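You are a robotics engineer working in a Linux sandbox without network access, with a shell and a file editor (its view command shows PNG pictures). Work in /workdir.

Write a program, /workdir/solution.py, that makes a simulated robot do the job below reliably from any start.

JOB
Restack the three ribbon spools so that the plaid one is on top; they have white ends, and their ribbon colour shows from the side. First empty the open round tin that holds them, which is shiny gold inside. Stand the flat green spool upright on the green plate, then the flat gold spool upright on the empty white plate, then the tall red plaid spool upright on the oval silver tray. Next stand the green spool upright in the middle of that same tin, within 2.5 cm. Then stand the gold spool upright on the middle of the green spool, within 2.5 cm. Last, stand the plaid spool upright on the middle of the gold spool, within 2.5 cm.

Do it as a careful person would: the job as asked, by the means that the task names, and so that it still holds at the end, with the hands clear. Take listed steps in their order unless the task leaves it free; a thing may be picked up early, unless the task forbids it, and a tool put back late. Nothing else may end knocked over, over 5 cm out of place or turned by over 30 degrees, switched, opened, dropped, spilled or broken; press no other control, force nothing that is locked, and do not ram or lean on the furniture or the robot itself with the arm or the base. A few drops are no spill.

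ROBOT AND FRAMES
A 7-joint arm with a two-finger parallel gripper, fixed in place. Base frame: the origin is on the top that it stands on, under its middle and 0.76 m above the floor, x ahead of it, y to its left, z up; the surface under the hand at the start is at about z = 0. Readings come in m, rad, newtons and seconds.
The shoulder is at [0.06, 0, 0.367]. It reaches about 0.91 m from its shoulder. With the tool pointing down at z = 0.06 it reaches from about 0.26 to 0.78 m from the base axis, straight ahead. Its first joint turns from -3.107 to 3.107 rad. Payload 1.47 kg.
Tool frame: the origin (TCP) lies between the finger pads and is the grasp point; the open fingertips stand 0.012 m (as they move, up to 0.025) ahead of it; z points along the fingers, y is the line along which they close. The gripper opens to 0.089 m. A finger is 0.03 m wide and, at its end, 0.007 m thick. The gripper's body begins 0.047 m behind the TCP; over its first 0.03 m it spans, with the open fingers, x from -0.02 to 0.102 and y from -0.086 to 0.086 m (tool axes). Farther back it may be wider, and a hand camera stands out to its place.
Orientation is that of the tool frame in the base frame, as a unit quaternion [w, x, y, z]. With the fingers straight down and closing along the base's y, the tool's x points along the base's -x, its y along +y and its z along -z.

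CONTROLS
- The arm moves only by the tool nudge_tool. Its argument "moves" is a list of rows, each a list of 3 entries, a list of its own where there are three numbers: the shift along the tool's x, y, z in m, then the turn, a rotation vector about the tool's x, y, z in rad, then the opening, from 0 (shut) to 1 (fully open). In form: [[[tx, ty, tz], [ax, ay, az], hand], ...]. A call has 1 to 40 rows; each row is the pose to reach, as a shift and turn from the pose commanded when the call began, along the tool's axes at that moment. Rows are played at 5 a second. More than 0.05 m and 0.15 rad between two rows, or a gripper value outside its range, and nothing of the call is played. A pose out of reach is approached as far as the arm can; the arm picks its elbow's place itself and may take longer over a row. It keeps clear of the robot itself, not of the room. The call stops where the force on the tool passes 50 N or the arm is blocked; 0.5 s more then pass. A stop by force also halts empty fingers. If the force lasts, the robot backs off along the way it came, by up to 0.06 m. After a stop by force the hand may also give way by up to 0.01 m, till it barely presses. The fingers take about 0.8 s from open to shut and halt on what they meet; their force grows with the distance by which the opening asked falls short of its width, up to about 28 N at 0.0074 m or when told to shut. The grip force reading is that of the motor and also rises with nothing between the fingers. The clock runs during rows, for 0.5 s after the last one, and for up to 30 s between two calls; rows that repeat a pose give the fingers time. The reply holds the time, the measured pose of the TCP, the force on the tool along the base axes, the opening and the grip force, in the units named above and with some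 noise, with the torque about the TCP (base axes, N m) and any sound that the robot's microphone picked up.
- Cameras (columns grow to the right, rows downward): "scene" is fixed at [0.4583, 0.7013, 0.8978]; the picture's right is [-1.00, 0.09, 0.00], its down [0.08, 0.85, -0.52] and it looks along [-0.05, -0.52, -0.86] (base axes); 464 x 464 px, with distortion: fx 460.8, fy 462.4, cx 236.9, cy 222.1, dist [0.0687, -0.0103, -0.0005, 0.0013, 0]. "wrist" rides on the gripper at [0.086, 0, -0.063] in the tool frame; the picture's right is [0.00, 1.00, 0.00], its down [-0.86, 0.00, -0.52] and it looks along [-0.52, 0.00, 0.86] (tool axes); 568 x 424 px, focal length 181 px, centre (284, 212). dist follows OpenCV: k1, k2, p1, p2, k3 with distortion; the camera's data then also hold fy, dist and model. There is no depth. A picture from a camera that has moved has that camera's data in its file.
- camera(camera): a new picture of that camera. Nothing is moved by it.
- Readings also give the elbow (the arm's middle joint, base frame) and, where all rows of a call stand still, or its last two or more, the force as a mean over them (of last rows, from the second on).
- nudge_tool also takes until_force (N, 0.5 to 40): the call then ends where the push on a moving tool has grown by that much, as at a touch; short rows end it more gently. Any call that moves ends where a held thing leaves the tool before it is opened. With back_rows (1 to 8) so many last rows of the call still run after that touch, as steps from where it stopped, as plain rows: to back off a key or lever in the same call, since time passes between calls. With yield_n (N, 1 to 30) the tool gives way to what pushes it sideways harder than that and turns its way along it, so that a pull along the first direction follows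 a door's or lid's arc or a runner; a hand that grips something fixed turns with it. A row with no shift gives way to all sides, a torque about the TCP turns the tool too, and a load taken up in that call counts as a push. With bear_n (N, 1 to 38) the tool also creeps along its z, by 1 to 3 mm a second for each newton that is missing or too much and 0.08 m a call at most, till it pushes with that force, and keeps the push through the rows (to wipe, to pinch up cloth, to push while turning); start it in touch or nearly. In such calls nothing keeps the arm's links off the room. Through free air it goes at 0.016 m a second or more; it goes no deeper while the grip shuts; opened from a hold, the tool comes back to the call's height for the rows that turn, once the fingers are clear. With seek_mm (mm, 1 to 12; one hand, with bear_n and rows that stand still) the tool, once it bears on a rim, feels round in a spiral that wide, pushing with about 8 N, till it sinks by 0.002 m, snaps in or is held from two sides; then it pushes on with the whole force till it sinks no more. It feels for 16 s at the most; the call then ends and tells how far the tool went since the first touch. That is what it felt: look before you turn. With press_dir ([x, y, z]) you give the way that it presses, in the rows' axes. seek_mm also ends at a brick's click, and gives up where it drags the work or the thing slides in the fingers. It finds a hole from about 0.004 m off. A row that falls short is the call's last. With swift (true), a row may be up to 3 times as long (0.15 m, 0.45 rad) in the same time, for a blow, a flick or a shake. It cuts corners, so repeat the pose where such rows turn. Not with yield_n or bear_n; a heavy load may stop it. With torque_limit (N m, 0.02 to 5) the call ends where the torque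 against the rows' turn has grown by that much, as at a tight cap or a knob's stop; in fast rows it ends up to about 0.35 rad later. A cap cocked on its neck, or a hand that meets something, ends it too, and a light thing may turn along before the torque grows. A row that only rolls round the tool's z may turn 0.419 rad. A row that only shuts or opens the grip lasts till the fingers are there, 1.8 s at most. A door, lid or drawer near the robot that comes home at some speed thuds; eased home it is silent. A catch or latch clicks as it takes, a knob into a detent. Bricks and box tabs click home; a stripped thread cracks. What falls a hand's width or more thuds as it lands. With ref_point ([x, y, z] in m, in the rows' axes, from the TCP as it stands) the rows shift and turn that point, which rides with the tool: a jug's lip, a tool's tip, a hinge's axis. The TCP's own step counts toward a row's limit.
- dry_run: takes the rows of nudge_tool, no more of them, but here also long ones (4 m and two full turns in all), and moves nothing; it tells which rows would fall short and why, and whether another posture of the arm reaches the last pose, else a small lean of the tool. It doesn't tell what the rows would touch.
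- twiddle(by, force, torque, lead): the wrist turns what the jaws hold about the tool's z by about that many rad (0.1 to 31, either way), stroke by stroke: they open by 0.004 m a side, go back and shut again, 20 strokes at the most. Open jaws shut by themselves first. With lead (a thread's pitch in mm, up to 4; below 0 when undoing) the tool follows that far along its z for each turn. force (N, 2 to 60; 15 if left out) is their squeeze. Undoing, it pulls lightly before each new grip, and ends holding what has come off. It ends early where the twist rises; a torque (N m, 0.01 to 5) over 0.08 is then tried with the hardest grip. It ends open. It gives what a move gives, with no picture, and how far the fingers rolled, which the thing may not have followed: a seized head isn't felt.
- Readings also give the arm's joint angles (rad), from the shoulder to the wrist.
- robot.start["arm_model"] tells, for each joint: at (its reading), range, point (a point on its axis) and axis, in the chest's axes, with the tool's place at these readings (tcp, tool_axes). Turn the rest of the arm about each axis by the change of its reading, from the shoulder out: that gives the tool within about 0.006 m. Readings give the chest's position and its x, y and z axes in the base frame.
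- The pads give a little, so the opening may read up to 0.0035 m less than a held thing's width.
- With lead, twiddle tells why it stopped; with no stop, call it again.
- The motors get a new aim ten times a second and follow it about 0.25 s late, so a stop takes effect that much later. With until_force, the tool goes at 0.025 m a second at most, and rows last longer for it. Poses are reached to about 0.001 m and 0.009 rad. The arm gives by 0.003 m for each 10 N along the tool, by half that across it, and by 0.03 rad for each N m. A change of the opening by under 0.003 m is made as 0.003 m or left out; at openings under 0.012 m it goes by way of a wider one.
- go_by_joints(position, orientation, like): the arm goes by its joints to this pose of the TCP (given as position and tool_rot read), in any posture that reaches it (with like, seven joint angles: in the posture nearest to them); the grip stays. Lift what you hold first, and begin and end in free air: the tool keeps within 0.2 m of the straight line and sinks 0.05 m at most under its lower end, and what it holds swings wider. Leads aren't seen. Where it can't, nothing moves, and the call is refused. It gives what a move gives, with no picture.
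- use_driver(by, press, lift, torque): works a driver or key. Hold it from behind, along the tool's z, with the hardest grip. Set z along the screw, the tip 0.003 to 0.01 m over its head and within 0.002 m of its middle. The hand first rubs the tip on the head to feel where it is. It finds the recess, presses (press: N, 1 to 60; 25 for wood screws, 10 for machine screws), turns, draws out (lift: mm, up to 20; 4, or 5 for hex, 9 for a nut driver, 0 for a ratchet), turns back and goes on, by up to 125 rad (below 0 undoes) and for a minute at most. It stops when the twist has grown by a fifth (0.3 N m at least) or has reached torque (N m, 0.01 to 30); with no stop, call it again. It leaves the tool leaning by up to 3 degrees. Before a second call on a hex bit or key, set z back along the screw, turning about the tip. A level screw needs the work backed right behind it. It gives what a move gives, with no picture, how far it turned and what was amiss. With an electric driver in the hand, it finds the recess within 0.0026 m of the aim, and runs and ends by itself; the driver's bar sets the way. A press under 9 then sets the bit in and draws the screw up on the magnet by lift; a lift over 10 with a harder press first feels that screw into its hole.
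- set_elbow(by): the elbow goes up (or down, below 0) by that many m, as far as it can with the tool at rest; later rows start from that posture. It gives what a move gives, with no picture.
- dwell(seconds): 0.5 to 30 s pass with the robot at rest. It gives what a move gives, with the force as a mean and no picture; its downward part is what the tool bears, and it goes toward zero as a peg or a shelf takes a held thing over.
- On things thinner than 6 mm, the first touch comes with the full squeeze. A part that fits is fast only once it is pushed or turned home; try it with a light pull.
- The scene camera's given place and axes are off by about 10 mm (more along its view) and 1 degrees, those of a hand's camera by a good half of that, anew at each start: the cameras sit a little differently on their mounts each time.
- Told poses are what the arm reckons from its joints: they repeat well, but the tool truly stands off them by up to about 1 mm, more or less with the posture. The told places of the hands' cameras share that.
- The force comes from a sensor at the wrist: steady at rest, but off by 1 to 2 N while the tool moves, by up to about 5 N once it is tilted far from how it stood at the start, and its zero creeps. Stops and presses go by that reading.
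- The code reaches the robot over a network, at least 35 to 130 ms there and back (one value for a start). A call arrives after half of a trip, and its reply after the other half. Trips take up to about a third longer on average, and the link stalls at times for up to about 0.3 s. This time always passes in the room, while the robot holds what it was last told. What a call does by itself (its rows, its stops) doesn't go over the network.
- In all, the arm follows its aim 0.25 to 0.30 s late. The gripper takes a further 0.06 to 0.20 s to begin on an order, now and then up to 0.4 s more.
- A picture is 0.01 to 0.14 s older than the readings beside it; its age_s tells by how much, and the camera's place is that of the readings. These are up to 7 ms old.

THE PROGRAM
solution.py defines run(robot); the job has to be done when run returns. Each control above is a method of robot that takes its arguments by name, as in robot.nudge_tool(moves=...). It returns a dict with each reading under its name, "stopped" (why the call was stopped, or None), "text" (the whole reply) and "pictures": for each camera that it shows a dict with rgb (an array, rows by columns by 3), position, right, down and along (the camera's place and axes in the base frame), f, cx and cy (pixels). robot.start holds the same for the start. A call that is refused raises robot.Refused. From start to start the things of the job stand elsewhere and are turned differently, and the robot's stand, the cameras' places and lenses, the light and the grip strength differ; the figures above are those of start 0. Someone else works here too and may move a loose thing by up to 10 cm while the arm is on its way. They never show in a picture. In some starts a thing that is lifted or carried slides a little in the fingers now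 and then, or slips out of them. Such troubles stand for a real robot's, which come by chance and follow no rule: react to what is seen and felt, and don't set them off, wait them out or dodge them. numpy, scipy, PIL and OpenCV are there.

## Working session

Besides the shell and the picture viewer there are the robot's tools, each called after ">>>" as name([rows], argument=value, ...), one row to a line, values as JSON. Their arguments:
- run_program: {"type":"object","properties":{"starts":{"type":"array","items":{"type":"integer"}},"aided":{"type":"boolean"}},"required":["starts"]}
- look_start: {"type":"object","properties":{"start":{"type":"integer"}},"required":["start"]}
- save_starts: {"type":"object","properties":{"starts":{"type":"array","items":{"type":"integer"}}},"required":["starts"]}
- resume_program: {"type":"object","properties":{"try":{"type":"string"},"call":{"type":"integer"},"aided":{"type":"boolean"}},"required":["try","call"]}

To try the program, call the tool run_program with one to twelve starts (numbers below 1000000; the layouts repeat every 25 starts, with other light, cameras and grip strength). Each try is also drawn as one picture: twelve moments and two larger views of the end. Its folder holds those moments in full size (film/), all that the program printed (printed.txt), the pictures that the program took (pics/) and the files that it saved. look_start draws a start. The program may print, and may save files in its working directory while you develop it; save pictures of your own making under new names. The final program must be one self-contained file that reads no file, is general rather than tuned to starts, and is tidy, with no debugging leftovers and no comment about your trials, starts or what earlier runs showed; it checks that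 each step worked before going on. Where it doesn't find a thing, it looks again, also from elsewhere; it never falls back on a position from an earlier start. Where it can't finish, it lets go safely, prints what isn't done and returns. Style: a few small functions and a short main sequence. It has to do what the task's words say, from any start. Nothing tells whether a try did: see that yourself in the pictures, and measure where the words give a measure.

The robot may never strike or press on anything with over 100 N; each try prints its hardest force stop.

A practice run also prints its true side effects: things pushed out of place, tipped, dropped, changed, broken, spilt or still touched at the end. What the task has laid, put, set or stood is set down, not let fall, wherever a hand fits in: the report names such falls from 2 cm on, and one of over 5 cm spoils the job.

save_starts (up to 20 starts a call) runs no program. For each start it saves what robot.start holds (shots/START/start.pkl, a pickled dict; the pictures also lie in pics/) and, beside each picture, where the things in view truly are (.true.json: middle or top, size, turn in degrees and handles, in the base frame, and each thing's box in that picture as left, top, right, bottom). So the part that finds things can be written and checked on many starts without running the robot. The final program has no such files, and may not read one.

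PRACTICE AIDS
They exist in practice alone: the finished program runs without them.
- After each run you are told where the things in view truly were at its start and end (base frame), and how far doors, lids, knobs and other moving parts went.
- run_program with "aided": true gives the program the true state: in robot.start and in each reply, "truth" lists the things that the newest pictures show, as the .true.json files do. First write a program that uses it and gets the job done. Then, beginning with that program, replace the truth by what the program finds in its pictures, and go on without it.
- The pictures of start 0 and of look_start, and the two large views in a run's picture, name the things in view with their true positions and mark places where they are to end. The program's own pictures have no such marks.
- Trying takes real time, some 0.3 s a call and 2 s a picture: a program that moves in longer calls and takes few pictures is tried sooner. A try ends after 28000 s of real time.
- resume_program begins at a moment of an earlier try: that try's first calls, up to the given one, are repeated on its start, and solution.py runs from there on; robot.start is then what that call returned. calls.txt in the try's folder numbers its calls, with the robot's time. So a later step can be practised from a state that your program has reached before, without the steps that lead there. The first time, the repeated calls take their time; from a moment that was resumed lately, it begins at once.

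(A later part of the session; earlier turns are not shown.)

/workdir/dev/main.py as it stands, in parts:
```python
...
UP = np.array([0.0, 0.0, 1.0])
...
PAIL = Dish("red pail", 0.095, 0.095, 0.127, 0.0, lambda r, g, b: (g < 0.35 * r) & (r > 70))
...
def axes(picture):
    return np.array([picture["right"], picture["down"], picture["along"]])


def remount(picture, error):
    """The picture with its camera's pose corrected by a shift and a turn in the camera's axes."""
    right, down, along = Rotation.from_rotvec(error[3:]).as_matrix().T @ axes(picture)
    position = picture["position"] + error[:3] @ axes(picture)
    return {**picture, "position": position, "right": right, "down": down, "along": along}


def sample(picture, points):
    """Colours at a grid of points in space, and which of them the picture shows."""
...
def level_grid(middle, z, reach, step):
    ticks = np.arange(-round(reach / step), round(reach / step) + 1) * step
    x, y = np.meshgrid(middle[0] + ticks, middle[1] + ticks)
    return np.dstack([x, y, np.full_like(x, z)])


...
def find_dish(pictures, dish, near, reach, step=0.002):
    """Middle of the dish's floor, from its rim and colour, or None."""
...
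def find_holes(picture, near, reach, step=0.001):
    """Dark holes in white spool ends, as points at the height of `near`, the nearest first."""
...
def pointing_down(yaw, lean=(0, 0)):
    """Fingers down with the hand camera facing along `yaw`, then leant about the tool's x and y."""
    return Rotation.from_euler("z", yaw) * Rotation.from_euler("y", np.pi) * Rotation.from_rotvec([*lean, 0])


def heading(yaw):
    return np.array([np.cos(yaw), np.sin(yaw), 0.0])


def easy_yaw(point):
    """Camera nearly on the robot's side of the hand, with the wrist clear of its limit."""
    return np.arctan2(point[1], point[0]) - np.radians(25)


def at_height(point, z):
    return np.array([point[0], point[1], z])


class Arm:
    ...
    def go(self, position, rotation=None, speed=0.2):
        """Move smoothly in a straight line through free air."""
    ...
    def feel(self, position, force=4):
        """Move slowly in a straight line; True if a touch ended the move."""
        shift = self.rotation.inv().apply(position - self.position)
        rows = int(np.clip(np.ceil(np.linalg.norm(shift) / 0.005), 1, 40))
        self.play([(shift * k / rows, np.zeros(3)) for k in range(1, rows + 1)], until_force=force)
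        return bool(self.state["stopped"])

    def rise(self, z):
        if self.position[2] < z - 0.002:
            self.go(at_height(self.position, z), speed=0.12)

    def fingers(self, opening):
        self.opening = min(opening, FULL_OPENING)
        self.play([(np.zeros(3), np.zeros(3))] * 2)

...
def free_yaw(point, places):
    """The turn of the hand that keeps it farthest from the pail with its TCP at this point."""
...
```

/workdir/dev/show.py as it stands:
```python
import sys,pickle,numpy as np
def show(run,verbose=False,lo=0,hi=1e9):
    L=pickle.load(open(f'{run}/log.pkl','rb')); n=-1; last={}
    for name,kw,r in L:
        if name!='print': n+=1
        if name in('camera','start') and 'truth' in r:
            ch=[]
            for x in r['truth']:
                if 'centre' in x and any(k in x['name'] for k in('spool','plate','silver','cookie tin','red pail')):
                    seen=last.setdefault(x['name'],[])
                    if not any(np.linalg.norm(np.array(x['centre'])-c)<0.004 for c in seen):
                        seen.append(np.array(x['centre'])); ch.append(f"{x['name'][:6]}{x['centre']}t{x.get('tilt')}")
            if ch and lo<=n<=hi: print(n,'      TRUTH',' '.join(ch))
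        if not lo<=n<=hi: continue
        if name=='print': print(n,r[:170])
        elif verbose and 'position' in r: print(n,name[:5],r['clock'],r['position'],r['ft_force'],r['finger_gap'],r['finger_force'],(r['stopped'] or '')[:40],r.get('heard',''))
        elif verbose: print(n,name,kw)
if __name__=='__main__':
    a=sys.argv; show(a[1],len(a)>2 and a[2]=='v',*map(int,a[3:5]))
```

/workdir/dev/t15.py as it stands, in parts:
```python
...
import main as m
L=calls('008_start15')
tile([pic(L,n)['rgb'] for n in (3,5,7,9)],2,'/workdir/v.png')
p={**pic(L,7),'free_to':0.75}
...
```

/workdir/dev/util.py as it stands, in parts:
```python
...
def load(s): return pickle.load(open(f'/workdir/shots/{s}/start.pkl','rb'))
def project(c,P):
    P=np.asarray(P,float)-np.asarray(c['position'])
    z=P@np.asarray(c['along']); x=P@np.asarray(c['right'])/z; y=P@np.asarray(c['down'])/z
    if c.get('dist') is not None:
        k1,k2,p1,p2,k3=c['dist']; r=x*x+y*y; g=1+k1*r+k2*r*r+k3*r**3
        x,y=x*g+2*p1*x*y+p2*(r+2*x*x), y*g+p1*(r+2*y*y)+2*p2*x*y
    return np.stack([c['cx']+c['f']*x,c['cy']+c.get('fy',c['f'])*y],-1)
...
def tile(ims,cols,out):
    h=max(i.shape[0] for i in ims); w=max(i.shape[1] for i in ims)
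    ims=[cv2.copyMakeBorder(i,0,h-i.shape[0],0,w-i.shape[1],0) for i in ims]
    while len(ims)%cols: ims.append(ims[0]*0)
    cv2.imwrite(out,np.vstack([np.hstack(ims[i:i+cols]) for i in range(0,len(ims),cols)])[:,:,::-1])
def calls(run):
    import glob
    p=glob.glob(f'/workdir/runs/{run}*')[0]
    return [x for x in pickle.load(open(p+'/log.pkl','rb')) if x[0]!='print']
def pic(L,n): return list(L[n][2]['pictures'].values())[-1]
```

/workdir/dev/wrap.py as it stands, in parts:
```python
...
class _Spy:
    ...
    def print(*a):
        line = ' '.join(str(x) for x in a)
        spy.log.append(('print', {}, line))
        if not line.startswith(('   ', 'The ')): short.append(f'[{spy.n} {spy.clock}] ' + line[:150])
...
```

```bash
cd /workdir && python3 dev/show.py runs/008_start9 v 27 52 | cut -c1-150; echo; python3 dev/show.py runs/008_start12 v 27 48 | cut -c1-150
```

```text
27 nudge 37.9 [0.5362, 0.4141, 0.2106] [-0.1, 0.2, 0.0] 0.0887 0.1  
28 nudge 39.2 [0.5352, 0.4148, 0.1631] [0.1, 0.0, 0.0] 0.0887 0.0  
29 camera {'camera': 'wrist'}
30 nudge 41.5 [0.5356, 0.4145, 0.1237] [0.1, 0.0, -0.1] 0.0887 0.1  
31 nudge 43.8 [0.5358, 0.4146, 0.124] [-0.1, 0.1, 0.3] 0.0704 11.7  
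32 nudge 45.4 [0.5359, 0.4143, 0.1758] [0.1, 0.0, -0.2] 0.0704 11.0  
33 nudge 48.8 [0.6072, 0.1783, 0.1959] [0.3, 0.1, -0.1] 0.07 10.0  
34       TRUTH satin [0.609, 0.177, 0.175]t1
34 camera {'camera': 'wrist'}
34    ribbon 110.0 66.0 63.0
34    dish green plate [0.581 0.186 0.02 ] 0.88 0.34
35 nudge 50.1 [0.5809, 0.187, 0.1753] [0.2, 0.2, -0.3] 0.07 11.1  
36 nudge 52.8 [0.5802, 0.1868, 0.0619] [-0.1, 0.0, -0.2] 0.07 10.1  
37       TRUTH satin [0.582, 0.186, 0.041]t2
37 camera {'camera': 'wrist'}
38 nudge 54.8 [0.5808, 0.186, 0.0397] [0.2, 0.1, -0.3] 0.0704 11.5 stopped in row 7: the force on the tool  
38    touch True [ 0.0002 -0.0005  0.0077]
39 nudge 56.0 [0.581, 0.1862, 0.0407] [0.1, 0.2, -0.1] 0.0796 0.0  
40 nudge 57.9 [0.5805, 0.1865, 0.0702] [0.2, 0.0, -0.2] 0.0796 0.0  
41 nudge 60.4 [0.5811, 0.1864, 0.2101] [0.2, 0.1, -0.1] 0.0796 0.1  
42 nudge 62.0 [0.5007, 0.145, 0.2297] [0.1, 0.1, -0.1] 0.0796 0.1  
43       TRUTH satin [0.583, 0.185, 0.019]t0
43 camera {'camera': 'wrist'}
44 nudge 63.7 [0.582, 0.1863, 0.2101] [0.2, 0.0, -0.1] 0.0796 0.1  
45 camera {'camera': 'wrist'}
45    top green spool [0.5818 0.1866 0.032 ] 0.0001
45    dish green plate [0.581 0.186 0.02 ] 0.9 0.32
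45    miss [ 0.0012  0.0001 -0.    ]
45 The green spool stands on the green plate.
46 nudge 66.2 [0.4749, 0.3486, 0.2301] [0.1, -0.2, 0.0] 0.0796 0.0  
47 camera {'camera': 'wrist'}
48 nudge 67.9 [0.5355, 0.4136, 0.2099] [0.1, -0.1, -0.2] 0.0796 0.0  
49 camera {'camera': 'wrist'}
49    top gold spool [0.536  0.4148 0.0969] 0.0
50 nudge 69.4 [0.5345, 0.4135, 0.2098] [0.2, -0.1, -0.1] 0.0884 0.1  
51 nudge 70.4 [0.5368, 0.4152, 0.2108] [0.1, 0.2, 0.0] 0.0884 0.1  
52 nudge 72.2 [0.5356, 0.4149, 0.1362] [0.3, 0.0, 0.0] 0.0884 0.1  

27 nudge 36.7 [0.5372, 0.4144, 0.2105] [-0.1, -0.1, 0.1] 0.089 0.0  
28 nudge 38.3 [0.5369, 0.4143, 0.1623] [0.4, -0.1, 0.1] 0.089 0.1  
29 camera {'camera': 'wrist'}
30 nudge 40.6 [0.5371, 0.414, 0.1222] [0.2, -0.2, 0.3] 0.089 0.1  
31 nudge 42.0 [0.5371, 0.414, 0.1224] [0.2, 0.0, 0.7] 0.0707 8.7  
32 nudge 43.6 [0.5373, 0.4145, 0.1761] [-0.1, 0.1, -0.5] 0.0704 8.6  
33 nudge 46.8 [0.6005, 0.1875, 0.1965] [0.1, 0.2, -0.3] 0.0704 7.8  
34       TRUTH satin [0.601, 0.187, 0.175]t1
34 camera {'camera': 'wrist'}
34    ribbon 115.0 81.0 61.0
34    dish green plate [0.58  0.184 0.02 ] 0.88 0.3
35 nudge 48.1 [0.58, 0.1844, 0.1763] [0.1, -0.1, -0.3] 0.0704 7.9  
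36 nudge 50.7 [0.5803, 0.1838, 0.0612] [0.2, -0.3, -0.1] 0.0704 7.7  
37       TRUTH satin [0.581, 0.184, 0.039]t2
37 camera {'camera': 'wrist'}
38 nudge 52.7 [0.5805, 0.1838, 0.0409] [0.1, -0.1, -0.4] 0.0704 8.0 stopped in row 7: the force on the tool  
38    touch True [ 0.0006 -0.0005  0.0089]
39 nudge 54.1 [0.5805, 0.1838, 0.0409] [0.3, -0.1, -0.1] 0.0787 0.1  
40 nudge 55.9 [0.5806, 0.1839, 0.071] [-0.1, 0.0, 0.0] 0.0787 0.0  
41 nudge 58.5 [0.5806, 0.1843, 0.211] [-0.3, 0.2, -0.2] 0.0787 0.1  
42 nudge 60.1 [0.4996, 0.143, 0.2293] [0.2, 0.0, 0.3] 0.0787 0.2  
43       TRUTH satin [0.581, 0.184, 0.019]t0
43 camera {'camera': 'wrist'}
44 nudge 61.8 [0.5802, 0.185, 0.2096] [0.2, 0.0, 0.0] 0.0787 0.1  
45 camera {'camera': 'wrist'}
45    top green spool [0.5801 0.1841 0.032 ] 0.0001
45    dish green plate [0.58  0.184 0.02 ] 0.91 0.32
45    miss [ 0.0002 -0.0002  0.    ]
45 The green spool stands on the green plate.
46 nudge 64.3 [0.4739, 0.3477, 0.229] [0.0, -0.3, -0.2] 0.0787 0.0  
47 camera {'camera': 'wrist'}
48 nudge 66.0 [0.5361, 0.4139, 0.2098] [0.2, -0.4, 0.3] 0.0787 0.0  
```

```bash
cd /workdir/dev && cat > t17.py <<'E'
from util import *
import main as m, glob, re, sys
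from multiprocessing import Pool
def err_of(run):
    L=pickle.load(open(glob.glob(f'/workdir/runs/{run}')[0]+'/log.pkl','rb'))
    for x in L:
        if x[0]=='print' and 'calib' in x[2]:
            return np.array([float(v) for v in re.findall(r'\[(.*?)\]',x[2].replace('\n',' '))[0].split()])
def work(run):
    L=calls(run); e=err_of(run); out=[]
    for n,(name,kw,r) in enumerate(L):
        if name!='camera' or kw['camera']!='wrist': continue
        p={**m.remount(pic(L,n),e),'free_to':0.75}
        sp=[np.array(x['centre'])+[0,0,(0.0345 if 'plaid' in x['name'] else 0.013)] for x in r['truth'] if 'spool' in x['name'] and 'centre' in x]
        for z in (0.06,):
            if p['position'][2]<0.24: continue
            near=np.array([*r['position'][:2],z]) if 'position' in r else np.array([*p['position'][:2],z])
            for h in m.find_holes(p,near,0.35,0.0015):
                d=h-p['position']; d/=np.linalg.norm(d)
                miss=[np.linalg.norm(np.cross(s-p['position'],d)) for s in sp]
                true=bool(miss) and min(miss)<0.008
                uv=project(p,h)
                g=m.level_grid(h,z,0.05,0.001); im,seen=m.sample(p,g)
                out.append((run,n,true,h,im.astype(np.uint8),sp[int(np.argmin(miss))][2] if true else 0,p['position'][2]))
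    return out
if __name__=='__main__':
    runs=[d.split('/')[-1] for d in sorted(glob.glob('/workdir/runs/00[78]*'))]
    runs=[r for r in runs if r not in('008_start15','008_start1')]
    with Pool(6) as P: R=sum(P.map(work,runs),[])
    pickle.dump(R,open('/tmp/holes.pkl','wb'))
    print(len(R),sum(not r[2] for r in R))
    F=[r for r in R if not r[2]]
    tile([r[4] for r in F[:72]]+[r[4] for r in R if r[2]][::20][:36],12,'/workdir/v.png')
E
nproc; time python3 t17.py
```

```text
2
709 13
real	0m10.120s
user	0m16.422s
sys	0m3.362s
```

View /workdir/v.png

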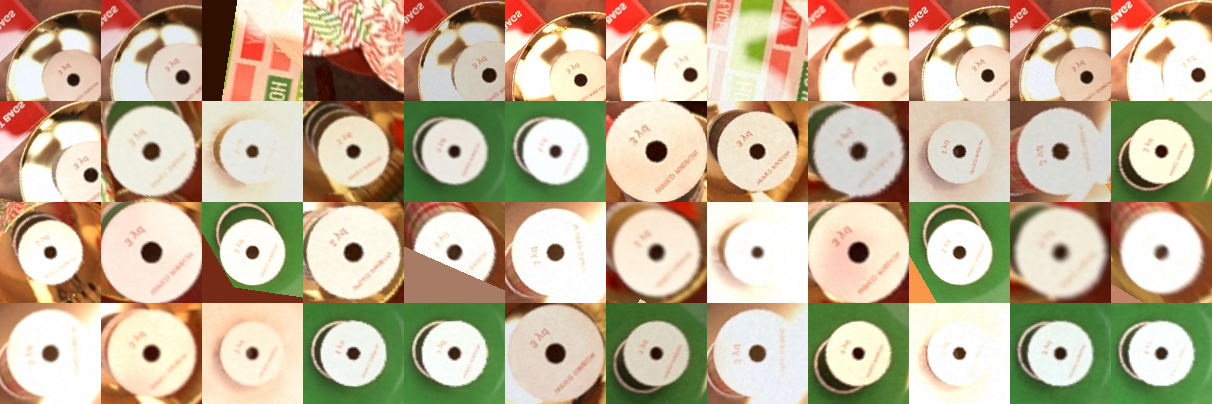

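```bash
cd /workdir/dev && cat > t18.py <<'E'
from util import *
import main as m
R=pickle.load(open('/tmp/holes.pkl','rb'))
g=m.level_grid((0,0),0,0.05,0.001); rad=np.linalg.norm(g,axis=2)
rows=[]
for run,n,true,h,im,z,cz in R:
    im=im.astype(np.float32); light=im.min(2)
    ring=(rad>0.014)&(rad<0.02)
    level=np.median(light[ring])
    close=rad<0.013
    w=np.clip((0.7*level-light[close])/(0.4*level),0,1)
    P=g[close][:,:2]; c=w@P/w.sum(); C=((P-c).T*w)@(P-c)/w.sum(); ev=np.linalg.eigvalsh(C)
    r=0.001*np.sqrt(w.sum()/np.pi)
    core=im[rad<0.003].mean(0)
    rows.append((true,np.sqrt(ev[1]/ev[0]),np.sqrt(2*ev.sum())/r,core.max()/level,np.percentile(light[ring],5)/np.percentile(light[ring],95),r,level))
A=np.array(rows)
print('elong compact core unif r level')
print(A[A[:,0]==0][:,1:].round(3))
print(np.percentile(A[A[:,0]==1][:,1:],[0,1,5,50,95,99,100],axis=0).round(3))
E
python3 t18.py
```

```text
elong compact core unif r level
[[  2.079   1.178   0.641   0.328   0.009 180.   ]
 [  2.167   1.204   0.612   0.463   0.009 204.   ]
 [  1.173   1.053   1.604   0.486   0.011 158.   ]
 [  1.412   1.07    1.035   0.025   0.009 114.   ]
 [  1.972   1.16    0.661   0.372   0.01  186.   ]
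 [  1.923   1.158   0.751   0.39    0.01  211.   ]
 [  1.94    1.159   0.733   0.522   0.01  240.5  ]
 [  1.173   1.065   0.95    0.396   0.009 177.5  ]
 [  2.163   1.189   0.735   0.452   0.009 220.   ]
 [  2.169   1.216   0.671   0.413   0.009 208.   ]
 [  2.246   1.207   0.725   0.396   0.009 176.   ]
 [  1.783   1.128   0.741   0.6     0.01  252.   ]
 [  1.548   1.123   0.621   0.461   0.01  222.   ]]
[[  1.001   1.      0.092   0.056   0.005 154.   ]
 [  1.002   1.001   0.141   0.352   0.006 163.95 ]
 [  1.005   1.002   0.179   0.766   0.006 187.   ]
 [  1.021   1.005   0.253   0.874   0.007 231.   ]
 [  1.077   1.018   0.352   0.967   0.011 253.   ]
 [  1.124   1.036   0.393   0.98    0.011 254.   ]
 [  1.465   1.256   0.445   0.988   0.011 254.   ]]
```

```bash
cd /workdir/dev && cat > t19.py <<'E'
from util import *
import main as m, glob, re, sys
from t17 import err_of
import builtins
def ribbon(picture, top):
    toward = picture["position"] - top
    angle, drop = np.meshgrid(np.arctan2(toward[1], toward[0]) + np.linspace(-0.7, 0.7, 21), np.linspace(0.011, 0.019, 5))
    image, seen = m.sample(picture, top + np.dstack([0.034 * np.cos(angle), 0.034 * np.sin(angle), -drop]))
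    r,g,b=np.median(image, axis=(0, 1))
    return f'{g/r:.2f}/{b/g:.2f}'
runs=[d.split('/')[-1] for d in sorted(glob.glob('/workdir/runs/008*'))]
for run in runs:
    L=calls(run); e=err_of(run)
    top=np.array([x['centre'] for x in L[0][2]['truth'] if 'spool' in x['name']][0]); top[2]=0.123
    cams=[n for n,x in enumerate(L) if x[0]=='camera'][:10]
    s=[]
    for n in cams[:3]:
        p={**pic(L,n),'free_to':0.75}
        hs=[h for h in m.find_holes(p,top,0.03,0.0015)]
        s.append(ribbon(p,hs[0])+' '+ribbon(p,hs[0]-[0,0,0.026]) if hs else '   -    ')
    if run!='008_start15':
      for n in (cams[4],cams[7],cams[9]):
        p={**m.remount(pic(L,n),e),'free_to':0.75}
        s.append(ribbon(p,top)+' '+ribbon(p,top-[0,0,0.026]))
    print(run[-7:],' | '.join(s))
print()
out=[]
m.print=lambda *a: out.append(a)
for run in runs:
    if run=='008_start15': continue
    L=calls(run); e=err_of(run); s=[]
    ks=[n for n,x in enumerate(L) if x[1].get('until_force')==3]
    for n,(sp,dish,hang,key) in zip(ks,[(m.GREEN,m.GREEN_PLATE,.026,0),(m.GOLD,m.WHITE_PLATE,.026,0),(m.PLAID,m.TRAY,.054,0),(m.GREEN,m.TIN,.031,0),(m.GOLD,m.TIN,.026,0),(m.PLAID,m.TIN,.054,0)]):
        st=L[n-2][2]; pos=np.array(st['position']); rot=R.from_quat(st['tool_rot'],scalar_first=True)
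        p=m.remount(pic(L,n-1),e); foot=pos+rot.apply([sp.radius+.002,0,hang]); _,y,d=m.axes(p)@(foot-p['position']); p['free_to']=y/d
        m.find_dish([p],dish,pos,0.11); a=out[-1]
        s.append(f'{np.linalg.norm(a[2][:2]-pos[:2])*1000:3.0f}mm {a[3]:.2f}/{a[4]:.2f}')
    print(run[-7:],' | '.join(s))
E
python3 t19.py
```

```text
start10    -     | 1.25/0.45 0.63/0.40 | 0.97/0.48 0.60/0.46 | 0.98/0.55 0.64/0.53 | 0.75/0.64 0.57/0.69 | 0.86/0.63 0.72/0.70
start11    -     | 1.29/0.48 0.66/0.45 | 1.05/0.48 0.61/0.44 | 1.04/0.57 0.66/0.57 | 0.75/0.68 0.55/0.69 | 0.88/0.72 0.71/0.73
start12    -     | 1.28/0.49 0.70/0.46 | 1.04/0.53 0.63/0.47 | 1.11/0.51 0.64/0.46 | 0.85/0.56 0.52/0.59 | 0.96/0.59 0.69/0.61
start13    -     | 1.29/0.50 0.68/0.45 | 1.11/0.51 0.65/0.51 | 1.11/0.53 0.67/0.52 | 0.81/0.63 0.57/0.67 | 0.97/0.65 0.71/0.67
start14    -     | 1.40/0.47 0.68/0.42 | 1.03/0.55 0.70/0.57 | 1.11/0.52 0.66/0.51 | 0.79/0.64 0.58/0.70 | 0.92/0.68 0.72/0.72
start15    -     | 1.24/0.53 0.73/0.51 | 1.08/0.52 0.64/0.46
start16    -     | 1.36/0.45 0.68/0.40 | 1.04/0.51 0.67/0.53 | 1.06/0.52 0.67/0.49 | 0.79/0.65 0.60/0.69 | 0.96/0.61 0.71/0.66
start17    -     | 1.36/0.43 0.61/0.37 | 0.95/0.56 0.63/0.55 | 1.01/0.49 0.60/0.46 | 0.74/0.58 0.53/0.60 | 0.85/0.62 0.65/0.66
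start18    -     | 1.49/0.48 0.68/0.41 | 1.09/0.55 0.72/0.59 | 1.16/0.54 0.66/0.50 | 0.85/0.66 0.60/0.70 | 1.03/0.61 0.71/0.64
_start7    -     | 1.31/0.46 0.67/0.43 | 1.09/0.54 0.66/0.57 | 1.05/0.56 0.67/0.50 | 0.80/0.72 0.63/0.75 | 0.95/0.63 0.72/0.67
_start8    -     | 1.24/0.47 0.64/0.39 | 1.00/0.45 0.59/0.42 | 0.99/0.52 0.62/0.51 | 0.79/0.57 0.57/0.56 | 0.85/0.65 0.68/0.63
_start9    -     | 1.46/0.50 0.71/0.43 | 1.12/0.51 0.66/0.49 | 1.11/0.56 0.68/0.52 | 0.85/0.61 0.60/0.65 | 1.06/0.64 0.75/0.74

start10   1mm 0.87/0.37 |   0mm 0.90/0.24 |   3mm 0.75/0.66 |   2mm 0.63/0.32 |   4mm 0.60/0.31 |   4mm 0.72/0.34
start11   2mm 0.86/0.36 |   2mm 0.92/0.21 |   2mm 0.76/0.65 |   1mm 0.61/0.26 |   0mm 0.62/0.26 |   3mm 0.74/0.33
start12   0mm 0.85/0.38 |   3mm 0.94/0.26 |   4mm 0.79/0.63 |   3mm 0.60/0.27 |   2mm 0.60/0.28 |   2mm 0.70/0.34
start13   3mm 0.86/0.39 |   2mm 0.92/0.25 |   0mm 0.81/0.61 |   2mm 0.67/0.24 |   2mm 0.66/0.26 |   3mm 0.77/0.36
start14   0mm 0.86/0.40 |   2mm 0.94/0.22 |   2mm 0.82/0.65 |   2mm 0.67/0.31 |   2mm 0.65/0.29 |   5mm 0.76/0.33
start16   2mm 0.87/0.39 |   2mm 0.93/0.22 |   2mm 0.81/0.63 |   3mm 0.65/0.30 |   3mm 0.68/0.33 |   3mm 0.78/0.34
start17   2mm 0.87/0.39 |   3mm 0.92/0.24 |   3mm 0.79/0.63 |   0mm 0.68/0.32 |   2mm 0.68/0.32 |   3mm 0.75/0.30
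start18   2mm 0.86/0.37 |   2mm 0.93/0.23 |   3mm 0.81/0.64 |   4mm 0.64/0.31 |   4mm 0.64/0.32 |   8mm 0.71/0.33
_start7   1mm 0.87/0.37 |   0mm 0.92/0.25 |   2mm 0.80/0.61 |   5mm 0.63/0.29 |   5mm 0.63/0.32 |   6mm 0.72/0.34
_start8   2mm 0.84/0.41 |   3mm 0.90/0.24 |   2mm 0.75/0.62 |   3mm 0.60/0.31 |   4mm 0.60/0.31 |   3mm 0.73/0.38
_start9   2mm 0.85/0.39 |   1mm 0.93/0.25 |   0mm 0.81/0.62 |   2mm 0.64/0.26 |   3mm 0.65/0.31 |   4mm 0.74/0.34
```

```bash
cd /workdir && python3 dev/show.py runs/008_start9 v 88 100 | cut -c1-130; cat dev/main.py > solution.py; cat >> solution.py <<'E'

def run(robot):
    arm = Arm(robot)
    tin = np.array([0.544, 0.411, 0.0])
    places = {PAIL: np.array([0.699, 0.364, 0.0])}
    yaw = free_yaw(tin + 0.025 * UP, places)
    print("yaw", yaw, easy_yaw(tin))
    arm.rise(0.22)
    arm.go(at_height(tin, 0.22), pointing_down(yaw))
    for opening, off in ((0.070, 0), (0.079, 0), (0.079, 0.008), (0.089, 0)):
        arm.fingers(opening)
        p = tin + off * heading(yaw + np.pi / 2)
        arm.go(at_height(p, 0.06), pointing_down(yaw), speed=0.1)
        t = arm.feel(at_height(p, 0.012), force=2.5)
        print(opening, off, t, arm.position, arm.state["ft_force"], arm.state["moment"])
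        arm.go(at_height(p, 0.07), speed=0.05)
E
```

```text
88 nudge 132.4 [0.657, -0.0895, 0.1044] [0.0, 0.4, 0.0] 0.083 0.1  
89 nudge 134.6 [0.6569, -0.0899, 0.2101] [0.1, 0.2, -0.2] 0.083 0.1  
90 nudge 136.2 [0.5662, -0.0926, 0.2301] [0.2, 0.0, -0.1] 0.083 0.1  
91       TRUTH plaid [0.657, -0.091, 0.054]t0
91 camera {'camera': 'wrist'}
92 nudge 138.1 [0.6568, -0.0882, 0.2101] [0.0, 0.1, 0.1] 0.083 0.0  
93 camera {'camera': 'wrist'}
93    top plaid spool [ 0.6564 -0.0892  0.0887] 0.0
93    dish silver tray [ 0.657 -0.092  0.034] 0.88 0.62
93    miss [-0.0002  0.0023 -0.0003]
93 The plaid spool stands on the silver tray.
94 nudge 142.1 [0.5016, 0.1451, 0.2303] [-0.1, -0.2, -0.1] 0.083 0.2  
95 camera {'camera': 'wrist'}
96 nudge 143.9 [0.5823, 0.1862, 0.21] [0.0, 0.0, 0.0] 0.083 0.1  
97 camera {'camera': 'wrist'}
97    top green spool [0.582  0.1864 0.0319] 0.0001
98 nudge 145.2 [0.5824, 0.1862, 0.21] [-0.1, 0.0, -0.1] 0.0887 0.1  
99 nudge 146.1 [0.5824, 0.1862, 0.21] [0.0, 0.1, 0.0] 0.0887 0.0  
100 nudge 148.8 [0.5819, 0.1867, 0.0719] [0.0, 0.0, 0.0] 0.0887 0.0  
```

>>> resume_program(try="008_start9", call=92, aided=true)

```text
start 9: the program ran to its end; ended at 174 s after 18 calls; force stops 0; side effects: none; picture: runs/009_start9/film.png
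truly, at the start (base frame, m): satin ribbon spool middle [0.537, 0.414, 0.11], turned -45.0 degrees; side plate middle [0.58, 0.184, 0.01], turned -45.0 degrees; satin ribbon spool middle [0.537, 0.414, 0.084], turned -45.0 degrees; side plate middle [0.396, 0.071, 0.01], turned -45.0 degrees; plaid ribbon spool middle [0.537, 0.414, 0.037], turned -45.0 degrees; silver tray middle [0.658, -0.092, 0.018], turned -45.0 degrees; open tin top [0.544, 0.411, 0.004], turned -5.0 degrees; cookie cup middle [0.431, -0.155, 0.028], turned 167.0 degrees; cookie cup middle [0.388, -0.131, 0.028], turned 107.0 degrees; cookie cup middle [0.466, -0.194, 0.031], turned -36.0 degrees; cookie cup middle [0.503, -0.232, 0.03], turned -163.0 degrees; cookie cup middle [0.396, -0.199, 0.029], turned -86.0 degrees; cookie cup middle [0.357, -0.169, 0.026], turned -107.0 degrees; pail handle middle [0.683, 0.264, 0.078], turned to -0.0 degrees (shut 0.0, open 160.0); cookie cup middle [0.433, -0.231, 0.031], turned -167.0 degrees; cookie cup middle [0.536, -0.272, 0.031], turned -74.0 degrees
truly, at the end (base frame, m): satin ribbon spool middle [0.583, 0.185, 0.019], turned -66.0 degrees; side plate middle [0.58, 0.184, 0.01], turned -45.0 degrees; satin ribbon spool middle [0.396, 0.072, 0.019], turned -73.0 degrees; side plate middle [0.396, 0.071, 0.01], turned -45.0 degrees; plaid ribbon spool middle [0.657, -0.091, 0.054], turned -99.0 degrees; silver tray middle [0.658, -0.092, 0.018], turned -45.0 degrees; open tin top [0.544, 0.411, 0.004], turned -6.0 degrees; cookie tin middle [0.544, 0.411, 0.033], turned -6.0 degrees; small plain treat bag pack middle [0.433, 0.356, 0.001], its own corners [[0.362, 0.375, 0.001], [0.457, 0.286, 0.001], [0.505, 0.337, 0.001], [0.41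, 0.426, 0.001]], 100% lying open; tin lid middle [0.434, 0.524, 0.067], turned -35.0 degrees; tin lid middle [0.699, 0.364, 0.065], turned -45.0 degrees; red pail middle [0.699, 0.364, 0.064], turned -9.0 degrees; large cookie tin middle [0.434, 0.524, 0.036], turned -35.0 degrees; small cookie tin middle [0.699, 0.364, 0.037], turned -45.0 degrees; pail handle middle [0.715, 0.464, 0.078], turned to -0.0 degrees (shut 0.0, open 160.0); pail handle middle [0.683, 0.264, 0.078], turned to -0.0 degrees (shut 0.0, open 160.0)
truly, parts that move: pail handle turns from 0 (shut) to 160 (open) degrees: -0 at the start, -0 to -0 on the way, -0 at the end; pail handle turns from 0 (shut) to 160 (open) degrees: -0 at the start, -0 to -0 on the way, -0 at the end; pail handle turns from 0 (shut) to 160 (open) degrees: -0 at the start, -0 to -0 on the way, -0 at the end
yaw 0.3852218003241804 0.2106888751247475
0.07 0 True [0.5435 0.4103 0.0214] [0.1, 0.2, -0.1] [-0.03, 0.01, -0.01]
0.079 0 True [0.5445 0.4108 0.0235] [0.1, 0.0, 0.8] [0.0, 0.02, 0.0]
0.079 0.008 True [0.542  0.4177 0.0297] [0.1, 0.0, -0.4] [-0.02, 0.0, 0.0]
0.089 0 True [0.5444 0.4119 0.0263] [0.1, -0.2, -0.1] [0.02, 0.01, -0.01]
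```

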